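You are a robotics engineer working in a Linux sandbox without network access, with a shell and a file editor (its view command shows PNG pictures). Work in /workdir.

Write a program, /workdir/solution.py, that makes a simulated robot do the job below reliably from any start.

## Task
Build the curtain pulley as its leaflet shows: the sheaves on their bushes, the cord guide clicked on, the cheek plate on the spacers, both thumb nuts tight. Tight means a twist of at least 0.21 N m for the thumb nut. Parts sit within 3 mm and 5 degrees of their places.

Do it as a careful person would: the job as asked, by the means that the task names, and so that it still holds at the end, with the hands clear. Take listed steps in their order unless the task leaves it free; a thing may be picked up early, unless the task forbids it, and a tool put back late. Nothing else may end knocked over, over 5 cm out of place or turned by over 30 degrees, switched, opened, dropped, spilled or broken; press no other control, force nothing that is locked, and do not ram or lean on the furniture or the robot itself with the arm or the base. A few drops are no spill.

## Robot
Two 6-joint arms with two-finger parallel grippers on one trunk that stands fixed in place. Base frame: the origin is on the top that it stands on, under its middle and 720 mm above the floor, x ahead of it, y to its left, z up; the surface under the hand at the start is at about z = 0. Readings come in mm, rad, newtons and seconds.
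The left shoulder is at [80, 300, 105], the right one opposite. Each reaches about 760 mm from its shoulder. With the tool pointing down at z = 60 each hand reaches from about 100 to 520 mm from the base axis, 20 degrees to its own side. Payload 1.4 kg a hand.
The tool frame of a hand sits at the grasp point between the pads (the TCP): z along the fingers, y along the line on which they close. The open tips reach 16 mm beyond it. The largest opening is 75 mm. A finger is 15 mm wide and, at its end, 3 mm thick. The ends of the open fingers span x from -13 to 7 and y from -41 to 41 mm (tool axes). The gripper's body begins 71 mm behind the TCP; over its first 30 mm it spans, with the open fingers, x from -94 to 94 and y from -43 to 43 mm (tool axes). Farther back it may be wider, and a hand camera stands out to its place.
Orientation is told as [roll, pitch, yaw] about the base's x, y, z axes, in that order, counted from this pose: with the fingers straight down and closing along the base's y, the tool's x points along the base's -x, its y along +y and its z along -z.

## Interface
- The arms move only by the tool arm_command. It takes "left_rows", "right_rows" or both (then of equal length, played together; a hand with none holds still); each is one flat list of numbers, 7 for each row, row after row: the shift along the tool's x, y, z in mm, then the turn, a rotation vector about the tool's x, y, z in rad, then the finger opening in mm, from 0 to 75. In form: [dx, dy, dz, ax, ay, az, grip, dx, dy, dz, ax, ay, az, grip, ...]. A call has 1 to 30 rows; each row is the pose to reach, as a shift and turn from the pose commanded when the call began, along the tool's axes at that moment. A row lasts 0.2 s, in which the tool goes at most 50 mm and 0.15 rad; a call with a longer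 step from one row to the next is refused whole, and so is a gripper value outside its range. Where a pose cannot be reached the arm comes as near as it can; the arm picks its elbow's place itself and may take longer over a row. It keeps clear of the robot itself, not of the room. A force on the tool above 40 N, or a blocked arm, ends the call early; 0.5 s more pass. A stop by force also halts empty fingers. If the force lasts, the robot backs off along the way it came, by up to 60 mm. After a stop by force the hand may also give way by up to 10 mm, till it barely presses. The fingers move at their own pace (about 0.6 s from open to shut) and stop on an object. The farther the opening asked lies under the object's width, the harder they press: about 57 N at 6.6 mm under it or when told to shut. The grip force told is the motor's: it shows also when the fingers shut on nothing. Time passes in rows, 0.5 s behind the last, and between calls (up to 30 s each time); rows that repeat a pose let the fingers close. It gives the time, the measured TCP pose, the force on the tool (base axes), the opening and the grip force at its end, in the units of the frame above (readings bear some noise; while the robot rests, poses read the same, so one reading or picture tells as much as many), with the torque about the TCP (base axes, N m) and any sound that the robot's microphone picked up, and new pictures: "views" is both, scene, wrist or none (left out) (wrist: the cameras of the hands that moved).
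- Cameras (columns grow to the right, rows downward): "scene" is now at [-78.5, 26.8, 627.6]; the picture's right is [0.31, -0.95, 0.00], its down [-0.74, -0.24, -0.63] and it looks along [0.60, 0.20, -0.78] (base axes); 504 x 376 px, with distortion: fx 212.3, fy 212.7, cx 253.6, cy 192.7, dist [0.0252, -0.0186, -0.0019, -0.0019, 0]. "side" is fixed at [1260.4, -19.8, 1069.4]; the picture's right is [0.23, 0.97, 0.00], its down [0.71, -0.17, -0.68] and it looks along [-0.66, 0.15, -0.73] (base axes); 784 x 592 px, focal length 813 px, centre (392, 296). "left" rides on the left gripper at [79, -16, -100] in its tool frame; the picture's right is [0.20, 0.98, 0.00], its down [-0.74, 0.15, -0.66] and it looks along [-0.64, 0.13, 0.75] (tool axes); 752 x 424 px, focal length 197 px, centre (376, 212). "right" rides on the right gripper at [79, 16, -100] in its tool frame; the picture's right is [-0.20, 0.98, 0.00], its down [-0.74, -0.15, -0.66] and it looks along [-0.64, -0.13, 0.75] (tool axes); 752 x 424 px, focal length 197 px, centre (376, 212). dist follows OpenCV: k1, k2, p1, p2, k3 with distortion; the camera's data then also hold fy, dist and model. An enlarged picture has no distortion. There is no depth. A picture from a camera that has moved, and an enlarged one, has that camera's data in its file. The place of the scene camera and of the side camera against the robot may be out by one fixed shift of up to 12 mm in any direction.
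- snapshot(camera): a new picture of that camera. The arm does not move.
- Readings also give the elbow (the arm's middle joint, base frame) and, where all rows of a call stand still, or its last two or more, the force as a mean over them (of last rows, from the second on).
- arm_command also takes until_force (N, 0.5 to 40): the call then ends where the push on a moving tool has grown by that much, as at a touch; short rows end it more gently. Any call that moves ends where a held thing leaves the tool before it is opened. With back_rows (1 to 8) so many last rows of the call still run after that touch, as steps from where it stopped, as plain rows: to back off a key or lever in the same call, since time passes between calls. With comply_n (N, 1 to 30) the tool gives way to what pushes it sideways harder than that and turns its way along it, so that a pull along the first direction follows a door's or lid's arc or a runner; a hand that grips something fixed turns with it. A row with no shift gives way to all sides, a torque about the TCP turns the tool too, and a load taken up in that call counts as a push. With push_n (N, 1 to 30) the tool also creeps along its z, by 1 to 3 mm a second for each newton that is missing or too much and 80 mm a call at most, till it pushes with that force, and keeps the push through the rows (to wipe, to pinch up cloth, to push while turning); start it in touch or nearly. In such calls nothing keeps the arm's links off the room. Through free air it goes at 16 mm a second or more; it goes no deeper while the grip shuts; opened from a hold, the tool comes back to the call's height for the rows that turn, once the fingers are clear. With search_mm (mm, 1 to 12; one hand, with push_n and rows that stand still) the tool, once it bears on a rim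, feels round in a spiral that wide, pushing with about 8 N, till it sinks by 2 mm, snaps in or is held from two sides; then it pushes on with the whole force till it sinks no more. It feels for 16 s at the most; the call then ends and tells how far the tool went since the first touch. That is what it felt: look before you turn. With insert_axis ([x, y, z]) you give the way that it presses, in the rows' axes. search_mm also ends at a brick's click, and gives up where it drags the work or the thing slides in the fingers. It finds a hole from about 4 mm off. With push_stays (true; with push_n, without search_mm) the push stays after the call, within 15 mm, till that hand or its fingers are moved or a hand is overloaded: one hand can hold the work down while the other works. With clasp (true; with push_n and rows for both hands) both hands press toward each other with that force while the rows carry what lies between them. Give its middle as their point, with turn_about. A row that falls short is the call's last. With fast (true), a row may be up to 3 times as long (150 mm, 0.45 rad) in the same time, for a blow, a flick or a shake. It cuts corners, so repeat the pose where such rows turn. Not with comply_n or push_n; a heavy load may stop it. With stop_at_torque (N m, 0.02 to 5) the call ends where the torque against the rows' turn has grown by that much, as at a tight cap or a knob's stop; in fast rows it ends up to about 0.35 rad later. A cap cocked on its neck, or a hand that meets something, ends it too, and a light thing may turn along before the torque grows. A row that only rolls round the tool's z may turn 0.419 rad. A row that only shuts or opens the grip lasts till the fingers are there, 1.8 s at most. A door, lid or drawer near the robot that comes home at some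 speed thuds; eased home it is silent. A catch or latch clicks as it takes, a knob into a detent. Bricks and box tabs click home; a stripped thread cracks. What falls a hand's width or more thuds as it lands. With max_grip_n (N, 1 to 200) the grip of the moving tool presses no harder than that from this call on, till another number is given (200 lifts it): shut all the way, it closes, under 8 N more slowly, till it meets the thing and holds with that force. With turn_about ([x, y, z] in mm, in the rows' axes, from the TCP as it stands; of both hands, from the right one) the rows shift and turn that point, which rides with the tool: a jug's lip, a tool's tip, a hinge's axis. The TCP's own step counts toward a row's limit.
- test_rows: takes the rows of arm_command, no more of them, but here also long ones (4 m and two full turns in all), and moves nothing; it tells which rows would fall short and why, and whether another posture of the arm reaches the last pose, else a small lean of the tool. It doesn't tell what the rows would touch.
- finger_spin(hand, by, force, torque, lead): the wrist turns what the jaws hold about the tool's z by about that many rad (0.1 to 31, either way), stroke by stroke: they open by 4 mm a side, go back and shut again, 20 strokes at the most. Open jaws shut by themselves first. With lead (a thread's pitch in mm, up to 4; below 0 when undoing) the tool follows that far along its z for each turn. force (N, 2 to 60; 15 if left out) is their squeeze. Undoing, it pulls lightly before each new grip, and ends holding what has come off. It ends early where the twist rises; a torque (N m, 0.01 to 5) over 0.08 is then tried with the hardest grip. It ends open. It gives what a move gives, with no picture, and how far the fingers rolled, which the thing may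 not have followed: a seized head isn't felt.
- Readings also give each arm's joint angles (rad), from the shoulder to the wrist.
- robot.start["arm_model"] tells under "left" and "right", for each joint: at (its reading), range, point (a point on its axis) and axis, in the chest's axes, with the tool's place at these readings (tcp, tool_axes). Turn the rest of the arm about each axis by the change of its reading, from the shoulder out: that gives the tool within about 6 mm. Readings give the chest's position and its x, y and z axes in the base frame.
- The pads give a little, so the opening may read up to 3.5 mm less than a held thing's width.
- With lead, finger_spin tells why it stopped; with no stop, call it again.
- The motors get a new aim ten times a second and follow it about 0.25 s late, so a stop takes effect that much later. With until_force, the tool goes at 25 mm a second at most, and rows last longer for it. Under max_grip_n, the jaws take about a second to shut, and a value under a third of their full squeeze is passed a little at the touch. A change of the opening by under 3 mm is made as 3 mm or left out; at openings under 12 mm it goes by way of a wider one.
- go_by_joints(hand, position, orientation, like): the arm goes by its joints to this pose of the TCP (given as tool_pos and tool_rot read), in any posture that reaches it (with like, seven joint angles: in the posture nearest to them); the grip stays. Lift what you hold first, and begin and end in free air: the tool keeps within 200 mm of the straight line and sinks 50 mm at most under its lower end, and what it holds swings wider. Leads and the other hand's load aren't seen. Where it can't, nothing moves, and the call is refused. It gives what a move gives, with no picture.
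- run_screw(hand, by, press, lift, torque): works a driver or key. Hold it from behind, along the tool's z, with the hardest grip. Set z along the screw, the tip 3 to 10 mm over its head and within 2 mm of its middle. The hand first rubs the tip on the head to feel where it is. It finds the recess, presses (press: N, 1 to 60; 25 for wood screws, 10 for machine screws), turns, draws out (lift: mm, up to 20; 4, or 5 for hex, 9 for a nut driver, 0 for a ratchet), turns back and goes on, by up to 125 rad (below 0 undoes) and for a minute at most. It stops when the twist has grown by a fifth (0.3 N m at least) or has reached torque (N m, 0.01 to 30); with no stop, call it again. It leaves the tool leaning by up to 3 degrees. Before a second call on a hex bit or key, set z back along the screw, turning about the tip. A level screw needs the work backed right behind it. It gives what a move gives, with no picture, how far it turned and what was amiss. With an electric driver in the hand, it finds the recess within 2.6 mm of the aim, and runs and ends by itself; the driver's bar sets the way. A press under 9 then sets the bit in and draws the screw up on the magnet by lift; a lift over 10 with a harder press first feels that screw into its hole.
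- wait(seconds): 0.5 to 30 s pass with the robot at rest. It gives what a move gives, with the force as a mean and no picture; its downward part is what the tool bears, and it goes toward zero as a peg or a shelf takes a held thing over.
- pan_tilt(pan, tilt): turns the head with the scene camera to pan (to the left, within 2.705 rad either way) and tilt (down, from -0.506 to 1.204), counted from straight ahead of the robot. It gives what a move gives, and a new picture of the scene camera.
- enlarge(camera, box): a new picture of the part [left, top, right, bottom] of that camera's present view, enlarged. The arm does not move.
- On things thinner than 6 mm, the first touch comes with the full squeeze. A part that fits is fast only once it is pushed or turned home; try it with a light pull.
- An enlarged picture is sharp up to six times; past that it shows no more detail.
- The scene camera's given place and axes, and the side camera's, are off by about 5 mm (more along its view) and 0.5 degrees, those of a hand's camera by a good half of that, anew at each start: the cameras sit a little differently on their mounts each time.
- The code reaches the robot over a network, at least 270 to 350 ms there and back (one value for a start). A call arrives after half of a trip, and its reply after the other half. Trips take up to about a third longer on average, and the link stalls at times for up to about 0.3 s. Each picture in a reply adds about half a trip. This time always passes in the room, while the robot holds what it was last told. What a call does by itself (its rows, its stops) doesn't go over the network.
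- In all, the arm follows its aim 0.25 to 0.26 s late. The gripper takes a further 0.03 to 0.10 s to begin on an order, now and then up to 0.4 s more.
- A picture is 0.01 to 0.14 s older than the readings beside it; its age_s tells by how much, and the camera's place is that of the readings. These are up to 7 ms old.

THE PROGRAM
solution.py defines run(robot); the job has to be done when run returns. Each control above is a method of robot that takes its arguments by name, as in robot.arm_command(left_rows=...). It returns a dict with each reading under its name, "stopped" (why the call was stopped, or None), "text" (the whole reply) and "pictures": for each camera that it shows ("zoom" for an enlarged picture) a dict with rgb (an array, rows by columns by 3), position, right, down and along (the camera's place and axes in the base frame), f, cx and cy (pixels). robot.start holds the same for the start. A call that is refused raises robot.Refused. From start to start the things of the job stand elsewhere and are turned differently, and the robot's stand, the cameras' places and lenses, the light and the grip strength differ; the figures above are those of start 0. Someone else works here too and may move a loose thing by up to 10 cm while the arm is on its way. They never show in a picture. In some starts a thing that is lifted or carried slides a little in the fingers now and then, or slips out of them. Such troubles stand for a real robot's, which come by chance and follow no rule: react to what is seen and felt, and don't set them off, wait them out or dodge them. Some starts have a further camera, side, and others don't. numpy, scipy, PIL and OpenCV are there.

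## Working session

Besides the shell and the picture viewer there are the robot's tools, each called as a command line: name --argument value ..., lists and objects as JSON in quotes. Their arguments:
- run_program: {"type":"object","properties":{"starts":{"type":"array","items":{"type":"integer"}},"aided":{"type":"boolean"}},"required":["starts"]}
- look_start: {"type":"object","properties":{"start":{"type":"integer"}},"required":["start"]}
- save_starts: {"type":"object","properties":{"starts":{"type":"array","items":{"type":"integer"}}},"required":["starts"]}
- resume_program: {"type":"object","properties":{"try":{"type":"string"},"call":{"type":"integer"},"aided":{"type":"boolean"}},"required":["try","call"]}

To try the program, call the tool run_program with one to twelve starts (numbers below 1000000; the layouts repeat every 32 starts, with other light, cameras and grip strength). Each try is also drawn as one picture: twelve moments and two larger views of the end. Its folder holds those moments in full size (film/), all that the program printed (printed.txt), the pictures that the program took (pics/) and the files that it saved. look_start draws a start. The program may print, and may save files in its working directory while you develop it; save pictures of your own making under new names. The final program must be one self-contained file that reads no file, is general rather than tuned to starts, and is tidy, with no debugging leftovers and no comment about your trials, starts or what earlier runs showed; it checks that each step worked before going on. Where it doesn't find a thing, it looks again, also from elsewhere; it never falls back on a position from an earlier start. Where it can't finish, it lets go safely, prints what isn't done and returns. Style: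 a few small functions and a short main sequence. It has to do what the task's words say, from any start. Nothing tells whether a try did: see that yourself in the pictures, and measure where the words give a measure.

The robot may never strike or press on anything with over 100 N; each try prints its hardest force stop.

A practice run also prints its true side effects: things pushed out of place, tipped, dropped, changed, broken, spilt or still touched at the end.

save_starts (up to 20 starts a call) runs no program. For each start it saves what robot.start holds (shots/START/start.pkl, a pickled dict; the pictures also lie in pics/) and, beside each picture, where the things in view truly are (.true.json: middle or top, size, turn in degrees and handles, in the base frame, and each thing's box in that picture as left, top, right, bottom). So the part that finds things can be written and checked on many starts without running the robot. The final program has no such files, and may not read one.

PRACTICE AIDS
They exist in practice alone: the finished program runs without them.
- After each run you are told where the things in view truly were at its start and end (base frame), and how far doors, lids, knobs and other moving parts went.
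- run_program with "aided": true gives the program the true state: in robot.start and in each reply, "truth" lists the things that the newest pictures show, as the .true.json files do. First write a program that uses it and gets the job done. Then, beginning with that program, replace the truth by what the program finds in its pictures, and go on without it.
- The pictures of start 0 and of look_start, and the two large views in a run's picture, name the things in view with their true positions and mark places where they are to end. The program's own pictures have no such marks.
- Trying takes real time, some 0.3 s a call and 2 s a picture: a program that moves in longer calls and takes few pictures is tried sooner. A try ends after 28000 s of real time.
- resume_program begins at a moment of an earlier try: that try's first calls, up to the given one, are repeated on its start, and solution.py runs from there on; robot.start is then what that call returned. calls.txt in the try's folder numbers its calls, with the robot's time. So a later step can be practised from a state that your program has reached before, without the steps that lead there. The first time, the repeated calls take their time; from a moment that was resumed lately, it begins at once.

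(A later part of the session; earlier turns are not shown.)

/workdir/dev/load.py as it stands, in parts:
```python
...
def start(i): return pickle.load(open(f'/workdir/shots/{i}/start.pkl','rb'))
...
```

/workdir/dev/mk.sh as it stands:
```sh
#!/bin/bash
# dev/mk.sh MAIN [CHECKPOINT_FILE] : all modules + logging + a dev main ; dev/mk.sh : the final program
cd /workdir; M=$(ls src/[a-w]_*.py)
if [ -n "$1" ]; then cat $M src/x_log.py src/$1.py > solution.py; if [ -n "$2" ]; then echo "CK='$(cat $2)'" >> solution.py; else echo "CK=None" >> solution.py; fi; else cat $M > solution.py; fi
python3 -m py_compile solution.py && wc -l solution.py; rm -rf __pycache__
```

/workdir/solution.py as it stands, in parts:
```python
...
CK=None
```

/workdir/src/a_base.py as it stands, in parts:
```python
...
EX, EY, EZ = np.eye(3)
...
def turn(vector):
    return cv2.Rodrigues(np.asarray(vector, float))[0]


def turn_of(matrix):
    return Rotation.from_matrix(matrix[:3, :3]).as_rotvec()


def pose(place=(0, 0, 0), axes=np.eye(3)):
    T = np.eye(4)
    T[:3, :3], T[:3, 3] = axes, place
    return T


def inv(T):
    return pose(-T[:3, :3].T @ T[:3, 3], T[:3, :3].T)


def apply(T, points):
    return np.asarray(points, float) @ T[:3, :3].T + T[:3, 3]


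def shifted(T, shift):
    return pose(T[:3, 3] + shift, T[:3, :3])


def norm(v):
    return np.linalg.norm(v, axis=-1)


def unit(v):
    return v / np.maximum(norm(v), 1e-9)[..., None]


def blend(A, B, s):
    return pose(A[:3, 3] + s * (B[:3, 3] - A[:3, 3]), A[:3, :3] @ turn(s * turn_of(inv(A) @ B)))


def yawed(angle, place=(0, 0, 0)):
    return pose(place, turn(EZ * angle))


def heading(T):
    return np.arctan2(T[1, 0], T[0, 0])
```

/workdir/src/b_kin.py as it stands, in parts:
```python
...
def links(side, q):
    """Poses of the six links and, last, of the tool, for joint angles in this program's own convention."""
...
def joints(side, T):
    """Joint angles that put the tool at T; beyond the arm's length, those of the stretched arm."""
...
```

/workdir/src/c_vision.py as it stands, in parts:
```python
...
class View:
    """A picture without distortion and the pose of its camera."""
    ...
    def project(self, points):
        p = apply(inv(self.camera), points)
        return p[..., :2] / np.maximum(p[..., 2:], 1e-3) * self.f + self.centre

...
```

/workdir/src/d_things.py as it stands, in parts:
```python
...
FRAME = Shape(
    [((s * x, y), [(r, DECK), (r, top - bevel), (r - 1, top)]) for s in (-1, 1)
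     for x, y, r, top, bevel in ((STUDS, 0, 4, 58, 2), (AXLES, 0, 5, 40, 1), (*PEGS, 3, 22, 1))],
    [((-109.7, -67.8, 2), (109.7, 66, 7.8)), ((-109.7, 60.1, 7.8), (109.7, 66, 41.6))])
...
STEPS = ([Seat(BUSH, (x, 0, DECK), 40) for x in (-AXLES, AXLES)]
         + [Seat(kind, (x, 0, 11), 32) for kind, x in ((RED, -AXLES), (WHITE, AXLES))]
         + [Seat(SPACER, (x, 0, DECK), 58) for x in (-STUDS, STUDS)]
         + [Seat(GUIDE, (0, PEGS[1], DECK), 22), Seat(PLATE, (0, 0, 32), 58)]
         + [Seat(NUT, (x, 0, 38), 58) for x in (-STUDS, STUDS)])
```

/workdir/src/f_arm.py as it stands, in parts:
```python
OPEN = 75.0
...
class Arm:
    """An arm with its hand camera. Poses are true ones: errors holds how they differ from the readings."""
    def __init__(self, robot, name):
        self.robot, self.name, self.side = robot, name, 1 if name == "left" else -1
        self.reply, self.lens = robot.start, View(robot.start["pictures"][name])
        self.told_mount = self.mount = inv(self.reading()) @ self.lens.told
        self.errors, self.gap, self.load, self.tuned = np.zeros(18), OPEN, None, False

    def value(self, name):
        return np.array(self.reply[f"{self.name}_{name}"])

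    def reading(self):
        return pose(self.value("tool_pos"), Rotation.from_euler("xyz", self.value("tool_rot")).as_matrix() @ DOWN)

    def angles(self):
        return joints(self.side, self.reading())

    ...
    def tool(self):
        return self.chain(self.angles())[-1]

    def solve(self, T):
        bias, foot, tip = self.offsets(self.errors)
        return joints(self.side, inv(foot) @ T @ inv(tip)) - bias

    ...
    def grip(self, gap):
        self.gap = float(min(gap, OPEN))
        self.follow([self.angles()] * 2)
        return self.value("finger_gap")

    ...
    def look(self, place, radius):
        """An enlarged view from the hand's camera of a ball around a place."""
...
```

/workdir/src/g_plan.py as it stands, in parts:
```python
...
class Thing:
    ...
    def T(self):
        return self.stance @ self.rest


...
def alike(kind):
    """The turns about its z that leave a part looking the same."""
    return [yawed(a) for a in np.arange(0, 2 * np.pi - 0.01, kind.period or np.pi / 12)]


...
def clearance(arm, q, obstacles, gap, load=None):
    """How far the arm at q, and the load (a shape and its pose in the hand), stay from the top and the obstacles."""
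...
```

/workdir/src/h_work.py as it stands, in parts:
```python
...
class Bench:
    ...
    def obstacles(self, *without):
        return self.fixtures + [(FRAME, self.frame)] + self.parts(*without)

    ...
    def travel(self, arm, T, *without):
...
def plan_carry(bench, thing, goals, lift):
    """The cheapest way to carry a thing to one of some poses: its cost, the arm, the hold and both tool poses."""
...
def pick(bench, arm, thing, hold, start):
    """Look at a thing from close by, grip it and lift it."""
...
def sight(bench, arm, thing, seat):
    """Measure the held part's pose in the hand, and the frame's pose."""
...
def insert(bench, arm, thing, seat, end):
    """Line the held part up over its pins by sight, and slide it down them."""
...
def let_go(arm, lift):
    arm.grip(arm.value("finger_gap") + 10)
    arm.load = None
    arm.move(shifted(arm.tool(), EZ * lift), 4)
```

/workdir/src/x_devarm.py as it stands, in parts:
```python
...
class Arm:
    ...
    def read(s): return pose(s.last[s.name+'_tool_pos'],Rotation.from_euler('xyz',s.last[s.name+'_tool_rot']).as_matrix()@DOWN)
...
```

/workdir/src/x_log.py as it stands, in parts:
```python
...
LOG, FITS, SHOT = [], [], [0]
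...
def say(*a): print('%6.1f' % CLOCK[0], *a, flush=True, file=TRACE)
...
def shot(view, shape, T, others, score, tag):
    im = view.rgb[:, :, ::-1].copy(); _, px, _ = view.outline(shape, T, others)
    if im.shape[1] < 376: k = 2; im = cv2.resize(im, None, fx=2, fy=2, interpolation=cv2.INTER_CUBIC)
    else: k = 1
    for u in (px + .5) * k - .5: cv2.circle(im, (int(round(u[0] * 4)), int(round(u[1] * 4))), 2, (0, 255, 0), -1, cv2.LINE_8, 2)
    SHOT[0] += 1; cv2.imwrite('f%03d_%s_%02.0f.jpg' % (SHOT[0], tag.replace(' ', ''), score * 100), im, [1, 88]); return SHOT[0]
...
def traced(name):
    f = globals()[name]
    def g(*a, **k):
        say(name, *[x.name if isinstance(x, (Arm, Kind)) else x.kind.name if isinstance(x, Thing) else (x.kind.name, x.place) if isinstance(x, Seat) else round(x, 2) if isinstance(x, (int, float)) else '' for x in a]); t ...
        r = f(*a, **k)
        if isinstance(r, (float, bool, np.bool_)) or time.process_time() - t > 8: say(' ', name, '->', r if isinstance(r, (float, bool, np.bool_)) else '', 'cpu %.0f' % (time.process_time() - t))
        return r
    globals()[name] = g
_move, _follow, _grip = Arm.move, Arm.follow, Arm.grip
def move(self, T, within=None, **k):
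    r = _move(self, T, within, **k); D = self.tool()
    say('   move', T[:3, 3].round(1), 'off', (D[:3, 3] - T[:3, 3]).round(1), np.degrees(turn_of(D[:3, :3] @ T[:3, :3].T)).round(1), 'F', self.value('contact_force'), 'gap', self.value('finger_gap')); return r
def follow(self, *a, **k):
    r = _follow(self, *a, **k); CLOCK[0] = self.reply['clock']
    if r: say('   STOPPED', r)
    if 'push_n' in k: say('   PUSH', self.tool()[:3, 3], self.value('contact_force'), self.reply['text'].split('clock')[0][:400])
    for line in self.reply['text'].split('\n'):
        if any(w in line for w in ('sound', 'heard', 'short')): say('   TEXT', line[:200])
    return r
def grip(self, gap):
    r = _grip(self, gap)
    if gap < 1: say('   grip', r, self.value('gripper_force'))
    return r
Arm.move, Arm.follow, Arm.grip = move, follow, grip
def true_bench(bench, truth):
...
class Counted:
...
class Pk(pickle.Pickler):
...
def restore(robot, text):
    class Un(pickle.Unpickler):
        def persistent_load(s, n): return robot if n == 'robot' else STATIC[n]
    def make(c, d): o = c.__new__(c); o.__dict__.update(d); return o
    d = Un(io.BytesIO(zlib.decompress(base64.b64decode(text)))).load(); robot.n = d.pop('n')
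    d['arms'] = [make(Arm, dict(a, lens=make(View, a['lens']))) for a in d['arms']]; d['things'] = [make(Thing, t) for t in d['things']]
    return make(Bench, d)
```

View /workdir/dev/s.png

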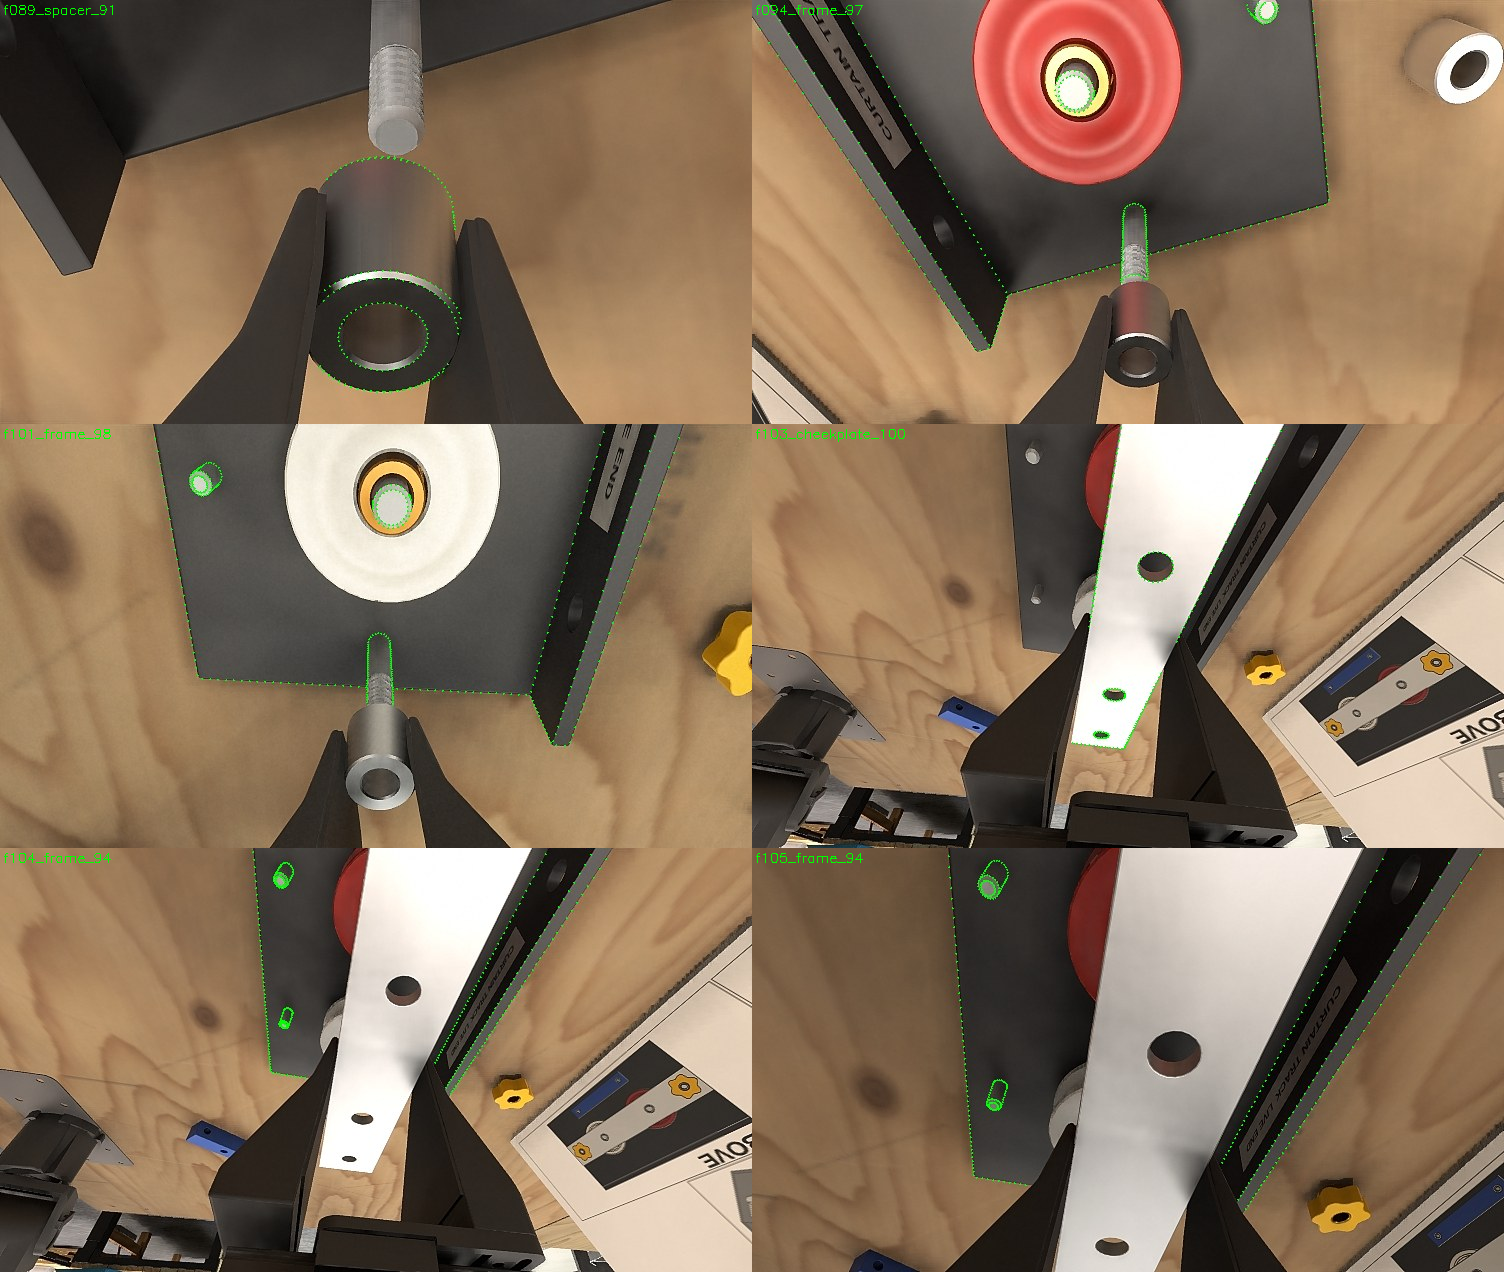

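```bash
cd /workdir && cat >> src/x_log.py <<'E'
def tell(arm, *names):
    t = arm.robot.snapshot(camera=arm.name).get('truth', [])
    for x in t:
        if any(n in x['name'] for n in names): say('   TRUTH', x['name'], x['centre'], 'yaw', x['yaw'], 'tilt', x['tilt'], x['foot_top_z'], {k: v for k, v in x.items() if k not in ('name', 'centre', 'yaw', 'tilt', 'foot_top_z', 'box', 'size')})
def outside(robot, place, radius, tag, camera='side'):
    if camera not in robot.start['pictures'] and camera != 'scene': camera = 'scene'
    v = View(robot.snapshot(camera=camera)['pictures'][camera]); c = v.project(np.array(place, float)); h = max(radius * v.f / norm(place - v.camera[:3, 3]), v.size[1] / 12)
    p = robot.enlarge(camera=camera, box=[int(a) for a in (c[0] - h * 1.33, c[1] - h, c[0] + h * 1.33, c[1] + h)])['pictures']['zoom']
    SHOT[0] += 1; cv2.imwrite('f%03d_out_%s.jpg' % (SHOT[0], tag), p['rgb'][:, :, ::-1])
E
cat > src/x_t1.py <<'E'
for n in ('tune','pick','insert','press','let_go','feel'): traced(n)
def run(robot):
    robot=Counted(robot); bench=restore(robot,CK)
    for seat in STEPS[2:4]:
        goals=[bench.frame@pose(seat.place)@S for S in alike(seat.kind)]
        plans=[(plan_carry(bench,t,goals,seat.entry-seat.place[2]+16),t) for t in bench.things if t.kind is seat.kind and not t.seat]
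        (cost,arm,hold,start,end),thing=min(plans,key=lambda p:p[0][0]); say('plan',seat.kind.name,cost)
        pick(bench,arm,thing,hold,start)
        goal=insert(bench,arm,thing,seat,end)
        say('goal',goal[:3,3],'tool in frame',(inv(bench.frame)@goal)[:3].round(2).tolist(),'clear',clearance(arm,arm.solve(goal),bench.obstacles(thing),57))
        for k in range(7):
            arm.move(shifted(arm.tool(),-EZ*4)); tell(arm,seat.kind.name,'bush')
        arm.robot.snapshot(camera=arm.name); v=arm.look(apply(bench.frame,seat.place),50); shot(v,FRAME,bench.frame,[],0,'held')
        arm.move(shifted(arm.tool(),EZ*8)); tell(arm,seat.kind.name)
        arm.grip(67); tell(arm,seat.kind.name)
        let_go(arm,55); tell(arm,seat.kind.name)
        thing.seat,thing.stance,thing.rest=seat,bench.frame,pose(seat.place)
E
dev/mk.sh x_t1 runs/014_start1/ck_117*
```

```text
1025 solution.py
```

resume_program --try "014_start1" --call 117 --aided true

```text
start 1: the program ran to its end; ended at 430 s after 141 calls; force stops 0; side effects: none; picture: runs/015_start1/film.png
truly, at the start (base frame, mm): bronze bush middle [400.0, -181.0, 12.0], turned -150.0 degrees; red sheave wheel middle [491.0, -238.0, 9.0], turned -179.0 degrees; spacer sleeve middle [252.0, 368.0, 12.0], turned 77.0 degrees; bronze bush middle [208.0, -73.0, 12.0], turned -90.0 degrees; white sheave wheel middle [329.0, 215.0, 9.0], turned -19.0 degrees; spacer sleeve middle [256.0, 43.0, 12.0], turned 79.0 degrees; cheek plate middle [473.0, 244.0, 19.0], turned -71.0 degrees; thumb nut middle [311.0, 296.0, 9.0], turned 111.0 degrees; thumb nut middle [496.0, -115.0, 9.0], turned 20.0 degrees; cord guide middle [246.0, -288.0, 9.0], turned 141.0 degrees; batten rest middle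 [473.0, 244.0, 8.0], turned -71.0 degrees; pulley frame middle [359.0, -30.0, 29.0], turned -90.0 degrees; curtain pulley leaflet middle [640.0, 9.0, 133.0], turned -90.0 degrees
truly, at the end (base frame, mm): bronze bush middle [361.0, -71.0, 20.0], turned -30.0 degrees; red sheave wheel middle [360.0, 11.0, 33.0], turned -120.0 degrees; spacer sleeve middle [252.0, 368.0, 12.0], turned 77.0 degrees; bronze bush middle [360.0, 11.0, 20.0], turned -164.0 degrees; white sheave wheel middle [361.0, -71.0, 32.0], turned -60.0 degrees; spacer sleeve middle [256.0, 43.0, 12.0], turned 79.0 degrees; cheek plate middle [473.0, 244.0, 19.0], turned -71.0 degrees; thumb nut middle [311.0, 296.0, 9.0], turned 111.0 degrees; thumb nut middle [496.0, -115.0, 9.0], turned 20.0 degrees; cord guide middle [246.0, -288.0, 9.0], turned 141.0 degrees; pulley frame middle [359.0, -30.0, 29.0], turned -90.0 degrees; curtain pulley leaflet middle [640.0, 9.0, 133.0], turned -90.0 degrees; batten rest middle [473.0, 244.0, 8.0], turned -71.0 degrees
```

```bash
cd /workdir; cut -c1-170 runs/015_start1/trace.txt | sed 's/  */ /g' | grep -v " fit " | head -120; ls runs/015_start1 | tr '\n' ' '
```

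```text
 0.0 plan red sheave 3.765851249346841
 0.0 pick right red sheave 
 222.1 move [ 489.5 -240.8 41.7] off [-1. 0.5 -0.7] [0.1 0.1 0.1] F [-6.1 -0.8 -0.5] gap 75.0
 223.1 move [ 489.5 -240.8 27.7] off [ 1.6 -0.8 1.7] [ 0.1 -0.1 -0. ] F [3.8 1.2 0.4] gap 75.0
 224.2 move [ 489.5 -240.8 19.7] off [-0.1 -0. 0. ] [0.1 0. 0. ] F [0.8 0.5 0. ] gap 75.0
 226.4 grip 55.8 53.0
 227.4 move [ 489.5 -240.8 54.7] off [-2. -1.1 -7.2] [-0.1 1. -0.1] F [ 5.5 0.2 -0.8] gap 55.8
 227.4 insert right red sheave ('red sheave', (-41.0, 0, 11)) 
 236.0 move [360.9 8.9 55.8] off [-0.6 0.4 -1.7] [ 0. 0.1 -0. ] F [-3.1 -3.6 -0.8] gap 55.8
 240.4 move [359.2 7.7 52.8] off [-0.1 -0.1 0. ] [-0. 0.1 -0.1] F [ 1.7 1.6 -0.4] gap 55.8
 240.4 press right 6
 241.6 move [359.1 7.6 44.8] off [0.5 0.1 4.7] [ 0.5 -0.5 -0.1] F [0.9 2. 1.8] gap 55.8
 242.8 move [359.6 7.6 42.3] off [-0.3 -0. 6.9] [ 0.3 -0.2 0. ] F [0.8 0.4 4.5] gap 55.8
 244.1 move [359.3 7.6 42.3] off [-0.4 0.6 6.7] [-0.1 0. 0.1] F [2.4 2.6 7.8] gap 55.8
 245.2 move [358.8 8.3 65.4] off [ -0.2 -1.2 -11.9] [-0.2 0.2 -0. ] F [-2.6 -2.3 -0.3] gap 55.8
 245.2 press -> 5.21505326306081 cpu 0
 245.2 feel right 
 263.0 PUSH [361.52 7.68 48.86] [-0.5 -0.9 8.9] 
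 263.0 feel -> 5.067350757398465 cpu 0
 267.3 move [359.2 7.7 61.8] off [ 0.3 -0.1 0.4] [-0.1 -0. -0.3] F [-2. -3.2 -1.5] gap 55.8
 272.7 move [358.1 8.1 57.6] off [ 0.1 -0. 1. ] [ 0. -0.2 0.1] F [-0.4 -1.6 -0.7] gap 55.8
 278.3 move [358. 8.2 53.2] off [-1.3 -0.5 -1.7] [-0.2 0.4 -0. ] F [-2.4 -3.2 -2.1] gap 55.8
 278.3 press right 6
 279.5 move [356.7 7.6 43.5] off [1. 1.1 6. ] [ 0.3 -0.4 0. ] F [1.6 1.3 0.9] gap 55.8
 280.8 move [357.7 8.7 42.7] off [-0.4 0.1 6.5] [ 0.3 -0.3 0.1] F [0.9 1.1 4.2] gap 55.8
 281.8 move [357.3 8.8 59.8] off [-0.9 -1.1 -7.4] [-0.2 0.3 -0.2] F [-1.5 -0.8 -0.5] gap 55.8
 281.8 press -> 5.0037218210135705 cpu 0
 281.8 feel right 
 299.5 PUSH [358.13 7.98 49.06] [-0.2 1.1 9. ] 
 299.5 feel -> 4.849620548048186 cpu 0
 303.7 move [358. 8.2 62.2] off [ 0.3 -0.6 0.9] [ 0.1 -0.1 -0. ] F [-3.3 -3. -0.6] gap 56.0
 309.1 move [358.8 8.1 57.8] off [-0.2 -0.1 0.8] [-0.1 0.1 0.2] F [-0.5 -0.3 -0.5] gap 56.0
 312.4 move [359. 7.3 52.9] off [ 0.3 -0.1 0.1] [ 0.1 0.1 -0.2] F [0.2 0.5 0.5] gap 56.0
 312.4 press right 6
 313.7 move [359.3 7.2 44.9] off [-0.6 -0.5 4.3] [-0.1 0.1 -0. ] F [1.4 2. 4.4] gap 56.0
 314.9 move [358.7 6.6 42.4] off [-0.2 -0. 6.6] [ 0.4 -0.3 -0.1] F [0.9 1.6 6.2] gap 56.0
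 316.2 move [358.5 6.6 42.4] off [-0.2 0.3 6.6] [ 0.4 -0.4 0.1] F [1.8 2.6 8.5] gap 56.0
 317.2 move [358.3 6.9 64.5] off [ 0.2 -0.9 -11.1] [-0.1 0. -0. ] F [-3. -1.5 -0.6] gap 56.0
 317.2 press -> 5.145077495452917 cpu 0
 317.2 feel right 
 327.6 STOPPED stopped in row 3 (right hand): it sank and bears again, or is held from two sides; the commanded pose is now the measured one
 327.6 PUSH [359.26 6.97 42.34] [ 0.7 -0.2 -0.8] 
 327.6 feel -> -1.5214814542227018 cpu 0
 327.6 goal [359.02 7.25 28.86] tool in frame [[0.85, -0.5, -0.16, -37.25], [-0.5, -0.86, 0.08, -0.98], [-0.18, 0.01, -0.98, 28.86]] clear 4.9053077408056165
 328.7 move [359.3 7. 38.3] off [-0.2 0.4 3. ] [ 0.2 -0. 0. ] F [-2.1 -1.1 2.3] gap 56.0
 328.7 TRUTH bronze bush [361.0, -71.0, 20.0] yaw -30.0 tilt 0 [8.0, 32.0] {}
 328.7 TRUTH red sheave wheel [360.0, 11.0, 33.0] yaw -120.0 tilt 1 [23.0, 43.0] {}
 328.7 TRUTH bronze bush [360.0, 11.0, 20.0] yaw -164.0 tilt 0 [8.0, 32.0] {}
 330.3 move [359.1 7.4 37.4] off [ 0.3 -0.3 3.9] [-0. -0. -0.] F [1.2 0.4 4.6] gap 56.0
 330.3 TRUTH bronze bush [361.0, -71.0, 20.0] yaw -30.0 tilt 0 [8.0, 32.0] {}
 330.3 TRUTH red sheave wheel [360.0, 11.0, 33.0] yaw -120.0 tilt 1 [23.0, 43.0] {}
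 330.3 TRUTH bronze bush [360.0, 11.0, 20.0] yaw -164.0 tilt 0 [8.0, 32.0] {}
 331.9 move [359.4 7.1 37.3] off [-0.2 -0.1 4. ] [ 0.3 -0.4 -0. ] F [1.3 1.1 5. ] gap 56.0
 331.9 TRUTH bronze bush [361.0, -71.0, 20.0] yaw -30.0 tilt 0 [8.0, 32.0] {}
 331.9 TRUTH red sheave wheel [360.0, 11.0, 33.0] yaw -120.0 tilt 2 [23.0, 43.0] {}
 331.9 TRUTH bronze bush [360.0, 11.0, 20.0] yaw -164.0 tilt 0 [8.0, 32.0] {}
 333.4 move [359.2 7. 37.3] off [-0.2 0.3 3.7] [0. 0. 0.] F [2. 0.9 9.3] gap 56.0
 333.4 TRUTH bronze bush [361.0, -71.0, 20.0] yaw -30.0 tilt 0 [8.0, 32.0] {}
 333.4 TRUTH red sheave wheel [360.0, 11.0, 33.0] yaw -120.0 tilt 2 [23.0, 43.0] {}
 333.4 TRUTH bronze bush [360.0, 11.0, 20.0] yaw -164.0 tilt 0 [8.0, 32.0] {}
 335.0 move [358.9 7.3 37. ] off [0.1 0.2 3.8] [ 0.2 -0.1 0. ] F [1. 1. 8.1] gap 56.0
 335.0 TRUTH bronze bush [361.0, -71.0, 20.0] yaw -30.0 tilt 0 [8.0, 32.0] {}
 335.0 TRUTH red sheave wheel [360.0, 11.0, 33.0] yaw -120.0 tilt 2 [23.0, 43.0] {}
 335.0 TRUTH bronze bush [360.0, 11.0, 20.0] yaw -164.0 tilt 0 [8.0, 32.0] {}
 336.6 move [359.1 7.5 36.9] off [ 0. -0.1 3.9] [ 0.2 -0.2 -0. ] F [ 0.3 1.3 10.7] gap 56.0
 336.6 TRUTH bronze bush [361.0, -71.0, 20.0] yaw -30.0 tilt 0 [8.0, 32.0] {}
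 336.6 TRUTH red sheave wheel [360.0, 11.0, 33.0] yaw -120.0 tilt 2 [22.0, 43.0] {}
 336.6 TRUTH bronze bush [360.0, 11.0, 20.0] yaw -164.0 tilt 0 [8.0, 32.0] {}
 338.1 move [359.1 7.4 36.7] off [ 0.2 -0.2 3.9] [ 0.2 -0.2 -0. ] F [ 0.5 0.2 11.2] gap 56.0
 338.1 TRUTH bronze bush [361.0, -71.0, 20.0] yaw -30.0 tilt 0 [8.0, 32.0] {}
 338.1 TRUTH red sheave wheel [360.0, 11.0, 33.0] yaw -120.0 tilt 2 [22.0, 43.0] {}
 338.1 TRUTH bronze bush [360.0, 11.0, 20.0] yaw -164.0 tilt 0 [8.0, 32.0] {}
 340.7 move [359.3 7.1 48.6] off [ 0.6 -0.3 -7.7] [ 0. 0. -0.1] F [-2.9 -2.7 5.4] gap 56.0
 340.7 TRUTH red sheave wheel [360.0, 11.0, 33.0] yaw -120.0 tilt 2 [22.0, 43.0] {}
 342.7 TRUTH red sheave wheel [360.0, 11.0, 33.0] yaw -120.0 tilt 2 [22.0, 43.0] {}
 342.7 let_go right 55
 347.0 move [359.4 7.5 78.8] off [0.5 0.3 3.3] [ 0.5 -0.4 0.1] F [-0.1 -1.4 -0.7] gap 74.8
 347.0 TRUTH red sheave wheel [360.0, 11.0, 33.0] yaw -120.0 tilt 2 [22.0, 43.0] {}
 347.0 plan white sheave 4.5694146974726895
 347.0 pick left white sheave 
 365.9 move [325.8 217. 41. ] off [ 0. -0.1 -1.2] [ 0. 0.2 -0. ] F [-0.5 0.1 0.1] gap 75.0
 367.0 move [325.8 217. 27. ] off [ 0.8 -0.9 2.5] [-0. -0.3 -0.1] F [-0.9 0.7 0.7] gap 75.0
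 368.0 move [325.8 217. 19. ] off [ 0.1 -0.4 -0.2] [-0. -0.3 -0.2] F [-0.4 1.6 0.2] gap 75.0
 370.0 grip 56.0 53.1
 371.0 move [325.8 217. 54. ] off [-0.8 1.3 -2.4] [0.1 0.4 0.3] F [ 0.9 -1.1 0. ] gap 56.0
 371.0 insert left white sheave ('white sheave', (41.0, 0, 11)) 
 381.4 move [359.5 -67.7 59.8] off [ 0.5 -0.3 3.3] [-0.4 -0.1 0. ] F [-5. 4.9 -2. ] gap 56.0
 387.0 move [359.6 -67.5 53.9] off [0.6 0.5 0.4] [-0.2 0.2 0.2] F [ 0.1 1.1 -0.5] gap 56.0
 387.0 press left 6
 388.2 move [360.2 -66.9 46.3] off [-0.2 -1.6 4.2] [-0.4 -0.3 -0.1] F [ 2.6 -3. 1.2] gap 56.0
 389.5 move [360. -68.6 43.4] off [0.4 0.5 6.8] [-0.3 -0.3 0.1] F [ 0.5 -1.5 3.8] gap 56.0
 390.7 move [360.4 -68.1 43.4] off [-0.4 0.1 6.5] [-0.4 -0.3 -0.1] F [-0.7 -0.1 4.5] gap 56.0
 391.8 move [360.1 -68. 65.3] off [ -0.9 0.3 -16.4] [1. 0.8 0.1] F [-0.9 1.5 -1.8] gap 56.0
 391.8 press -> 4.961258726280079 cpu 0
 391.8 feel left 
 410.2 PUSH [360.2 -66.59 40.66] [-1.7 -0.3 8. ] 
 410.2 feel -> -4.22847951513188 cpu 0
 410.2 goal [359.61 -67.48 29.88] tool in frame [[-0.85, -0.5, 0.16, 37.48], [-0.5, 0.86, 0.09, -0.39], [-0.18, -0.0, -0.98, 29.88]] clear 6.090338561972093
 411.3 move [360.2 -66.6 36.7] off [-0.3 -0.1 3.7] [-0.2 -0.1 0.1] F [ 0.2 -0.9 11.2] gap 56.0
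 411.3 TRUTH bronze bush [361.0, -71.0, 20.0] yaw -30.0 tilt 1 [8.0, 32.0] {}
 411.3 TRUTH bronze bush [360.0, 11.0, 20.0] yaw -164.0 tilt 0 [8.0, 32.0] {}
 411.3 TRUTH white sheave wheel [361.0, -71.0, 33.0] yaw -60.0 tilt 4 [22.0, 43.0] {}
 412.9 move [359.9 -66.7 36.4] off [ 0.3 -0.2 4. ] [-0. -0. 0.] F [-0.3 -1.7 12.5] gap 56.0
 412.9 TRUTH bronze bush [361.0, -71.0, 20.0] yaw -30.0 tilt 1 [8.0, 32.0] {}
 412.9 TRUTH bronze bush [360.0, 11.0, 20.0] yaw -164.0 tilt 0 [8.0, 32.0] {}
 412.9 TRUTH white sheave wheel [361.0, -71.0, 32.0] yaw -60.0 tilt 4 [22.0, 43.0] {}
 414.5 move [360.2 -66.9 36.4] off [-0.1 -0.1 3.7] [-0.2 -0.2 0. ] F [ 0.3 -1.9 13.2] gap 56.0
 414.5 TRUTH bronze bush [361.0, -71.0, 20.0] yaw -30.0 tilt 0 [8.0, 32.0] {}
 414.5 TRUTH bronze bush [360.0, 11.0, 20.0] yaw -164.0 tilt 0 [8.0, 32.0] {}
 414.5 TRUTH white sheave wheel [361.0, -71.0, 32.0] yaw -60.0 tilt 4 [21.0, 43.0] {}
 416.1 move [360.1 -67. 36.1] off [-0.1 0.2 4. ] [-0.4 -0.3 -0.1] F [-0.1 -1.1 13.6] gap 56.0
 416.1 TRUTH bronze bush [361.0, -71.0, 20.0] yaw -30.0 tilt 0 [8.0, 32.0] {}
 416.1 TRUTH bronze bush [360.0, 11.0, 20.0] yaw -164.0 tilt 0 [8.0, 32.0] {}
 416.1 TRUTH white sheave wheel [361.0, -71.0, 32.0] yaw -60.0 tilt 4 [21.0, 43.0] {}
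 417.6 move [360. -66.8 36.1] off [ 0. -0.1 3.7] [ 0. 0. -0.] F [-1.6 0.2 15.4] gap 56.0
 417.6 TRUTH bronze bush [361.0, -71.0, 20.0] yaw -30.0 tilt 0 [8.0, 32.0] {}
 417.6 TRUTH bronze bush [360.0, 11.0, 20.0] yaw -164.0 tilt 0 [8.0, 32.0] {}
 417.6 TRUTH white sheave wheel [361.0, -71.0, 32.0] yaw -60.0 tilt 4 [21.0, 43.0] {}
 419.2 move [360. -66.9 35.8] off [-0.1 0. 3.8] [-0.1 -0.1 0.1] F [-1.1 -0.4 17.9] gap 56.0
 419.2 TRUTH bronze bush [361.0, -71.0, 20.0] yaw -30.0 tilt 0 [8.0, 32.0] {}
calls.txt f001_redsheave_95.jpg f002_redsheave_97.jpg f003_frame_65.jpg f004_frame_65.jpg f005_redsheave_96.jpg f006_frame_96.jpg f007_frame_96.jpg f008_redsheave_96.jpg f009_frame_96.jpg f010_frame_96.jpg f011_redsheave_96.jpg f012_frame_95.jpg f013_frame_95.jpg f014_redsheave_97.jpg f015_frame_95.jpg f016_frame_95.jpg f017_redsheave_96.jpg f018_frame_96.jpg f019_frame_96.jpg f020_held_00.jpg f021_redsheave_91.jpg f022_redsheave_97.jpg f023_frame_96.jpg f024_frame_96.jpg f025_redsheave_97.jpg f026_frame_97.jpg f027_frame_97.jpg f028_held_00.jpg film film.png pics printed.txt solution.py trace.txt 
```

```bash
cd /workdir && python3 - <<'E'
s=open('src/f_arm.py').read()
old=s[s.index('    def follow('):s.index('    def move(')]
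new='''    def follow(self, path, pace=1.0, touching=False, **options):
        """Go through a list of joint angles, by straight lines of the tool. Returns why the arm stopped, if it did.

        The way is counted from where the tool is, or with touching, from where it was last told to be, so that the
        soft arm pushes by as much as the goal lies beyond what it touches.
        """
        poses = [self.aim if touching else self.reading()]
        for q in path:
            A, B = poses[-1], links(self.side, q)[-1]
            count = int(max(norm(B[:3, 3] - A[:3, 3]) / 45, norm(turn_of(inv(A) @ B)) / 0.135) / pace) + 1
            poses += [blend(A, B, (k + 1) / count) for k in range(count)]
        for first in range(1, len(poses), 30):
            steps = [inv(poses[first - 1]) @ T for T in poses[first:first + 30]]
            rows = [float(x) for D in steps for x in (*D[:3, 3], *turn_of(D), self.gap)]
            self.reply = self.robot.arm_command(**{f"{self.name}_rows": rows}, **options)
            if self.reply["stopped"]:
                self.aim = self.reading()
                return self.reply["stopped"]
        self.aim = poses[-1]
        return None

    def push(self, *poses, pace=0.1):
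        return self.follow([self.solve(T) for T in poses], pace, touching=True)

'''
s=s.replace(old,new)
s=s.replace("        self.follow([self.angles()] * 2)\n","        self.follow([joints(self.side, self.aim)] * 2, touching=True)\n")
s=s.replace("self.errors, self.gap, self.load, self.tuned = np.zeros(18), OPEN, None, False","self.errors, self.tuned = np.zeros(18), False\n        self.aim, self.gap, self.load = self.reading(), OPEN, None")
open('src/f_arm.py','w').write(s)
s=open('src/x_log.py').read()
s=s.replace("    return make(Bench, d)","    for a in d['arms']: a.aim = a.reading()\n    return make(Bench, d)")
s=s.replace("Arm.move, Arm.follow, Arm.grip = move, follow, grip","""_push = Arm.push
def push(self, *P, **k):
    r = _push(self, *P, **k); D = self.tool(); T = P[-1]
    say('   push', T[:3, 3].round(1), 'off', (D[:3, 3] - T[:3, 3]).round(1), np.degrees(turn_of(D[:3, :3] @ T[:3, :3].T)).round(1), 'F', self.value('contact_force')); return r
Arm.move, Arm.follow, Arm.grip, Arm.push = move, follow, grip, push""")
open('src/x_log.py','w').write(s)
E
cat > src/x_t1.py <<'E'
for n in ('tune','pick','insert','press','let_go','feel'): traced(n)
def run(robot):
    robot=Counted(robot); bench=restore(robot,CK)
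    for seat in STEPS[2:4]:
        goals=[bench.frame@pose(seat.place)@S for S in alike(seat.kind)]
        plans=[(plan_carry(bench,t,goals,seat.entry-seat.place[2]+16),t) for t in bench.things if t.kind is seat.kind and not t.seat]
        (cost,arm,hold,start,end),thing=min(plans,key=lambda p:p[0][0]); say('plan',seat.kind.name,cost)
        pick(bench,arm,thing,hold,start)
        local = inv(bench.frame) @ end @ arm.load[1]; local=yawed(heading(local),seat.place); drop=21
        bench.travel(arm, bench.frame @ shifted(local, EZ * (drop + 16)) @ inv(arm.load[1]), thing)
        for rep in range(4):
            for height in (8,4):
                rim=sight(bench,arm,thing,seat)@shifted(local,EZ*drop); H=inv(arm.load[1])
                arm.move(shifted(rim,EZ*height)@H,1.0)
            u=unit(arm.tool()[:3,1]*(1,1,0))*(1 if rep%2 else -1)
            def at(x,z,tilt): return pose(rim[:3,3]+u*x+EZ*z,turn(np.cross(EZ,u)*tilt)@rim[:3,:3])@H
            arm.move(at(2.2,3,0.1),1.0)
            arm.push(at(2.2,-4,0.1)); tell(arm,seat.kind.name)
            arm.push(at(-4,-4,0.1),pace=0.03); tell(arm,seat.kind.name)
            arm.push(at(-2,-4,0.05),at(0,-5,0),pace=0.05); tell(arm,seat.kind.name)
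            if rep<3: arm.push(at(0,14,0)); tell(arm,seat.kind.name,'bush')
        arm.grip(62); tell(arm,seat.kind.name)
        let_go(arm,40); tell(arm,seat.kind.name)
        thing.seat,thing.stance,thing.rest=seat,bench.frame,pose(seat.place)
E
dev/mk.sh x_t1 runs/014_start1/ck_117*
```

```text
1047 solution.py
```

resume_program --try "014_start1" --call 117 --aided true

```text
start 1: the program ran to its end; ended at 444 s after 190 calls; force stops 0; side effects: none; picture: runs/016_start1/film.png
truly, at the start (base frame, mm): bronze bush middle [400.0, -181.0, 12.0], turned -150.0 degrees; red sheave wheel middle [491.0, -238.0, 9.0], turned -179.0 degrees; spacer sleeve middle [252.0, 368.0, 12.0], turned 77.0 degrees; bronze bush middle [208.0, -73.0, 12.0], turned -90.0 degrees; white sheave wheel middle [329.0, 215.0, 9.0], turned -19.0 degrees; spacer sleeve middle [256.0, 43.0, 12.0], turned 79.0 degrees; cheek plate middle [473.0, 244.0, 19.0], turned -71.0 degrees; thumb nut middle [311.0, 296.0, 9.0], turned 111.0 degrees; thumb nut middle [496.0, -115.0, 9.0], turned 20.0 degrees; cord guide middle [246.0, -288.0, 9.0], turned 141.0 degrees; batten rest middle [473.0, 244.0, 8.0], turned -71.0 degrees; pulley frame middle [359.0, -30.0, 29.0], turned -90.0 degrees; curtain pulley leaflet middle [640.0, 9.0, 133.0], turned -90.0 degrees
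truly, at the end (base frame, mm): bronze bush middle [361.0, -71.0, 20.0], turned -30.0 degrees; red sheave wheel middle [360.0, 11.0, 37.0], turned -120.0 degrees; spacer sleeve middle [252.0, 368.0, 12.0], turned 77.0 degrees; bronze bush middle [360.0, 11.0, 20.0], turned -166.0 degrees; white sheave wheel middle [360.0, -71.0, 37.0], turned -59.0 degrees; spacer sleeve middle [256.0, 43.0, 12.0], turned 79.0 degrees; cheek plate middle [473.0, 244.0, 19.0], turned -71.0 degrees; thumb nut middle [311.0, 296.0, 9.0], turned 111.0 degrees; thumb nut middle [496.0, -115.0, 9.0], turned 20.0 degrees; cord guide middle [246.0, -288.0, 9.0], turned 141.0 degrees; pulley frame middle [359.0, -30.0, 29.0], turned -90.0 degrees; curtain pulley leaflet middle [640.0, 9.0, 133.0], turned -90.0 degrees; batten rest middle [473.0, 244.0, 8.0], turned -71.0 degrees
```

```bash
cd /workdir && cut -c1-170 runs/016_start1/trace.txt | sed 's/  */ /g; s/ wheel//; s/ {}//' | grep -v " fit \|move\|bronze" | head -120
```

```text
 0.0 plan red sheave 3.765851249346841
 0.0 pick right red sheave 
 227.6 grip 55.8 53.3
 246.0 push [362.7 6.2 47.1] off [0.6 0.2 2.1] [ 0. -0.2 -0.1] F [-2.7 -3.2 0.1]
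 246.0 TRUTH red sheave [363.0, 10.0, 40.0] yaw -120.0 tilt 6 [28.0, 52.0]
 248.3 push [357.3 9.3 47.1] off [ 2.3 -1.5 1.2] [-0.2 0. -0.2] F [-0.1 -0.8 0.3]
 248.3 TRUTH red sheave [360.0, 10.0, 38.0] yaw -120.0 tilt 6 [27.0, 50.0]
 252.9 push [359.2 8.2 46.2] off [-0.7 0.1 1.2] [0.2 0.3 0.2] F [-2.8 -1.9 -1.4]
 252.9 TRUTH red sheave [360.0, 10.0, 38.0] yaw -120.0 tilt 1 [29.0, 47.0]
 255.3 push [359.2 8.2 65.2] off [ 0.3 -1.4 -4.6] [ 0. 0.6 -0.1] F [-3.4 -3. -2.9]
 255.3 TRUTH red sheave [359.0, 10.0, 52.0] yaw -120.0 tilt 1 [42.0, 61.0]
 266.9 push [356.3 9.9 47. ] off [ 0.8 -0.7 0.8] [0. 0.1 0.4] F [0.8 1.3 2.2]
 266.9 TRUTH red sheave [359.0, 11.0, 38.0] yaw -120.0 tilt 6 [26.0, 50.0]
 269.3 push [361.6 6.8 47. ] off [-2.7 1.3 1. ] [0.1 0.2 0.3] F [-1.4 -0.8 -1.5]
 269.3 TRUTH red sheave [359.0, 11.0, 38.0] yaw -120.0 tilt 6 [26.0, 50.0]
 273.9 push [359.8 7.9 46.1] off [ 0.1 -0.9 1.8] [-0.3 -0.5 0. ] F [-1.4 -0.7 -0.7]
 273.9 TRUTH red sheave [360.0, 10.0, 38.0] yaw -120.0 tilt 1 [29.0, 48.0]
 276.3 push [359.8 7.9 65.1] off [ 0.7 -0.1 -1.6] [-0.4 -0.4 0.2] F [-0.9 -0.7 -1.2]
 276.3 TRUTH red sheave [360.0, 11.0, 54.0] yaw -120.0 tilt 1 [45.0, 64.0]
 291.1 push [363.4 5.8 46.9] off [-0.9 0.6 1.9] [-0.1 0.2 0.2] F [-2.3 0.6 0.1]
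 291.1 TRUTH red sheave [361.0, 10.0, 39.0] yaw -120.0 tilt 6 [27.0, 51.0]
 293.4 push [358. 8.9 46.9] off [ 3.3 -1.6 0.7] [0.1 0.1 0.2] F [0.6 0.6 0.8]
 293.4 TRUTH red sheave [361.0, 10.0, 38.0] yaw -120.0 tilt 6 [26.0, 50.0]
 298.1 push [359.9 7.8 46. ] off [ 1.3 -0.4 1. ] [0.5 0.7 0.2] F [-0.3 0.6 2.6]
 298.1 TRUTH red sheave [361.0, 11.0, 37.0] yaw -120.0 tilt 1 [28.0, 47.0]
 300.4 push [359.9 7.8 65. ] off [ 1.3 -0.6 -6.7] [0.1 0.8 0.2] F [-1.4 -1.1 -2. ]
 300.4 TRUTH red sheave [361.0, 10.0, 48.0] yaw -120.0 tilt 1 [39.0, 58.0]
 314.3 push [356.3 10.1 47.1] off [ 1.7 -1.3 2.9] [-0.1 -0.3 -0.1] F [-3.2 -4.7 -2.5]
 314.3 TRUTH red sheave [359.0, 11.0, 41.0] yaw -120.0 tilt 6 [28.0, 53.0]
 316.6 push [361.7 6.9 47.1] off [-2.8 1.3 3.3] [0.3 0. 0.1] F [-1.8 -0.6 -1.5]
 316.6 TRUTH red sheave [360.0, 11.0, 41.0] yaw -120.0 tilt 6 [29.0, 53.0]
 321.2 push [359.8 8. 46.2] off [ 0.2 -0.1 4. ] [-0.1 -0.7 0. ] F [ 2.6 2.6 -0.3]
 321.2 TRUTH red sheave [361.0, 11.0, 40.0] yaw -120.0 tilt 1 [30.0, 49.0]
 323.0 TRUTH red sheave [360.0, 11.0, 37.0] yaw -120.0 tilt 2 [27.0, 47.0]
 323.0 let_go right 40
 326.0 TRUTH red sheave [360.0, 11.0, 37.0] yaw -120.0 tilt 2 [27.0, 47.0]
 326.0 plan white sheave 4.5694146974726895
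 326.0 pick left white sheave 
 349.1 grip 55.8 52.7
 366.2 push [354.7 -68.6 46.3] off [ 0. -0.6 2.7] [-0.4 -0.2 0. ] F [ 1.7 -0.8 0.4]
 366.2 TRUTH white sheave [358.0, -72.0, 40.0] yaw -60.0 tilt 6 [28.0, 52.0]
 368.5 push [360.1 -65.5 46.3] off [-2.2 -1.7 3.6] [-0.3 -0.3 -0. ] F [-0.1 -0.3 -0.5]
 368.5 TRUTH white sheave [360.0, -72.0, 41.0] yaw -60.0 tilt 6 [29.0, 53.0]
 373.1 push [358.2 -66.6 45.4] off [-1.6 -1.4 4.8] [-0.2 -0.4 -0.3] F [ 1.1 0.1 -0.5]
 373.1 TRUTH white sheave [358.0, -73.0, 41.0] yaw -60.0 tilt 1 [32.0, 50.0]
 375.5 push [358.2 -66.6 64.4] off [-1.4 -0.9 4.6] [-0.2 -0.6 -0.3] F [-1.3 1.8 -0.9]
 375.5 TRUTH white sheave [358.0, -72.0, 60.0] yaw -60.0 tilt 1 [50.0, 70.0]
 389.1 push [362. -64.4 46.7] off [ 0.1 -0.3 2.3] [-0. -0.2 0.2] F [ 0.9 -0.9 2.7]
 389.1 TRUTH white sheave [363.0, -70.0, 40.0] yaw -60.0 tilt 5 [28.0, 52.0]
 391.4 push [356.6 -67.5 46.7] off [3.1 1.1 2.4] [-0.3 -0.3 0. ] F [ 0.2 -0.1 1.4]
 391.4 TRUTH white sheave [363.0, -70.0, 40.0] yaw -59.0 tilt 5 [28.0, 52.0]
 396.0 push [358.5 -66.4 45.8] off [ 0.7 -0.2 3.4] [-0.6 0.3 -0.3] F [ 1.1 -0.6 2.1]
 396.0 TRUTH white sheave [362.0, -70.0, 41.0] yaw -60.0 tilt 1 [31.0, 50.0]
 398.5 push [358.5 -66.4 64.8] off [ 0.6 -0. -1.3] [-0.6 0.5 -0.4] F [-3. 4.6 -2.3]
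 398.5 TRUTH white sheave [361.0, -70.0, 55.0] yaw -60.0 tilt 1 [45.0, 64.0]
 410.0 push [353.5 -69.6 46.3] off [-0. -0.2 3.1] [-0.1 -0. -0. ] F [ 1.6 -1.6 1.6]
 410.0 TRUTH white sheave [356.0, -73.0, 40.0] yaw -60.0 tilt 6 [28.0, 52.0]
 412.4 push [358.8 -66.5 46.3] off [-0.6 -0.1 1.4] [-0.1 -0.1 0.1] F [-2.6 4.1 -0.9]
 412.4 TRUTH white sheave [360.0, -71.0, 39.0] yaw -60.0 tilt 6 [27.0, 51.0]
 417.0 push [356.9 -67.6 45.4] off [1. 1.2 0.5] [ 0.6 -0.6 0.2] F [-1.7 1.5 -1. ]
 417.0 TRUTH white sheave [359.0, -71.0, 37.0] yaw -60.0 tilt 1 [27.0, 46.0]
 419.4 push [356.9 -67.6 64.4] off [ 0.9 1.4 -0.4] [ 0.6 -0.6 0.2] F [-0.9 0.2 -1.4]
 419.4 TRUTH white sheave [359.0, -71.0, 55.0] yaw -60.0 tilt 1 [45.0, 64.0]
 431.0 push [361.7 -64.9 46.4] off [-1.2 -0.1 0.2] [-0.4 0.4 0. ] F [ 2.1 -1.8 0.4]
 431.0 TRUTH white sheave [360.0, -70.0, 37.0] yaw -60.0 tilt 6 [25.0, 49.0]
 433.4 push [356.4 -68. 46.4] off [ 2. 1. -0.3] [-0.3 0.1 0. ] F [0.6 0.4 0.9]
 433.4 TRUTH white sheave [360.0, -71.0, 37.0] yaw -60.0 tilt 6 [25.0, 49.0]
 438.0 push [358.3 -66.9 45.5] off [-0. 0.3 0.1] [-0.7 0.5 0.2] F [-3.7 2.4 -0.5]
 438.0 TRUTH white sheave [359.0, -71.0, 37.0] yaw -60.0 tilt 1 [27.0, 46.0]
 439.9 TRUTH white sheave [360.0, -71.0, 37.0] yaw -59.0 tilt 2 [26.0, 47.0]
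 439.9 let_go left 40
 442.9 TRUTH white sheave [360.0, -71.0, 37.0] yaw -59.0 tilt 2 [26.0, 47.0]
```

```bash
cd /workdir && ls runs/016_start1/pics | tail -5; ls runs/015_start1/pics | tail -3; python3 - <<'E'
import cv2,glob
a=cv2.imread('runs/015_start1/f020_held_00.jpg'); b=cv2.imread('runs/015_start1/f028_held_00.jpg')
c=cv2.imread('runs/014_start1/f094_frame_97.jpg')[0:200,230:430]; d=cv2.imread('runs/014_start1/f101_frame_98.jpg')[0:200,290:490]
import numpy as np
top=np.hstack([a,b]); bot=np.hstack([cv2.resize(x,(752,752),interpolation=cv2.INTER_CUBIC)[100:524] for x in (c,d)])
cv2.imwrite('dev/s.png',np.vstack([top,bot]))
E
```

```text
340_left.png
342_left.json
342_left.png
346_left.json
346_left.png
289_left.png
293_left.json
293_left.png
```

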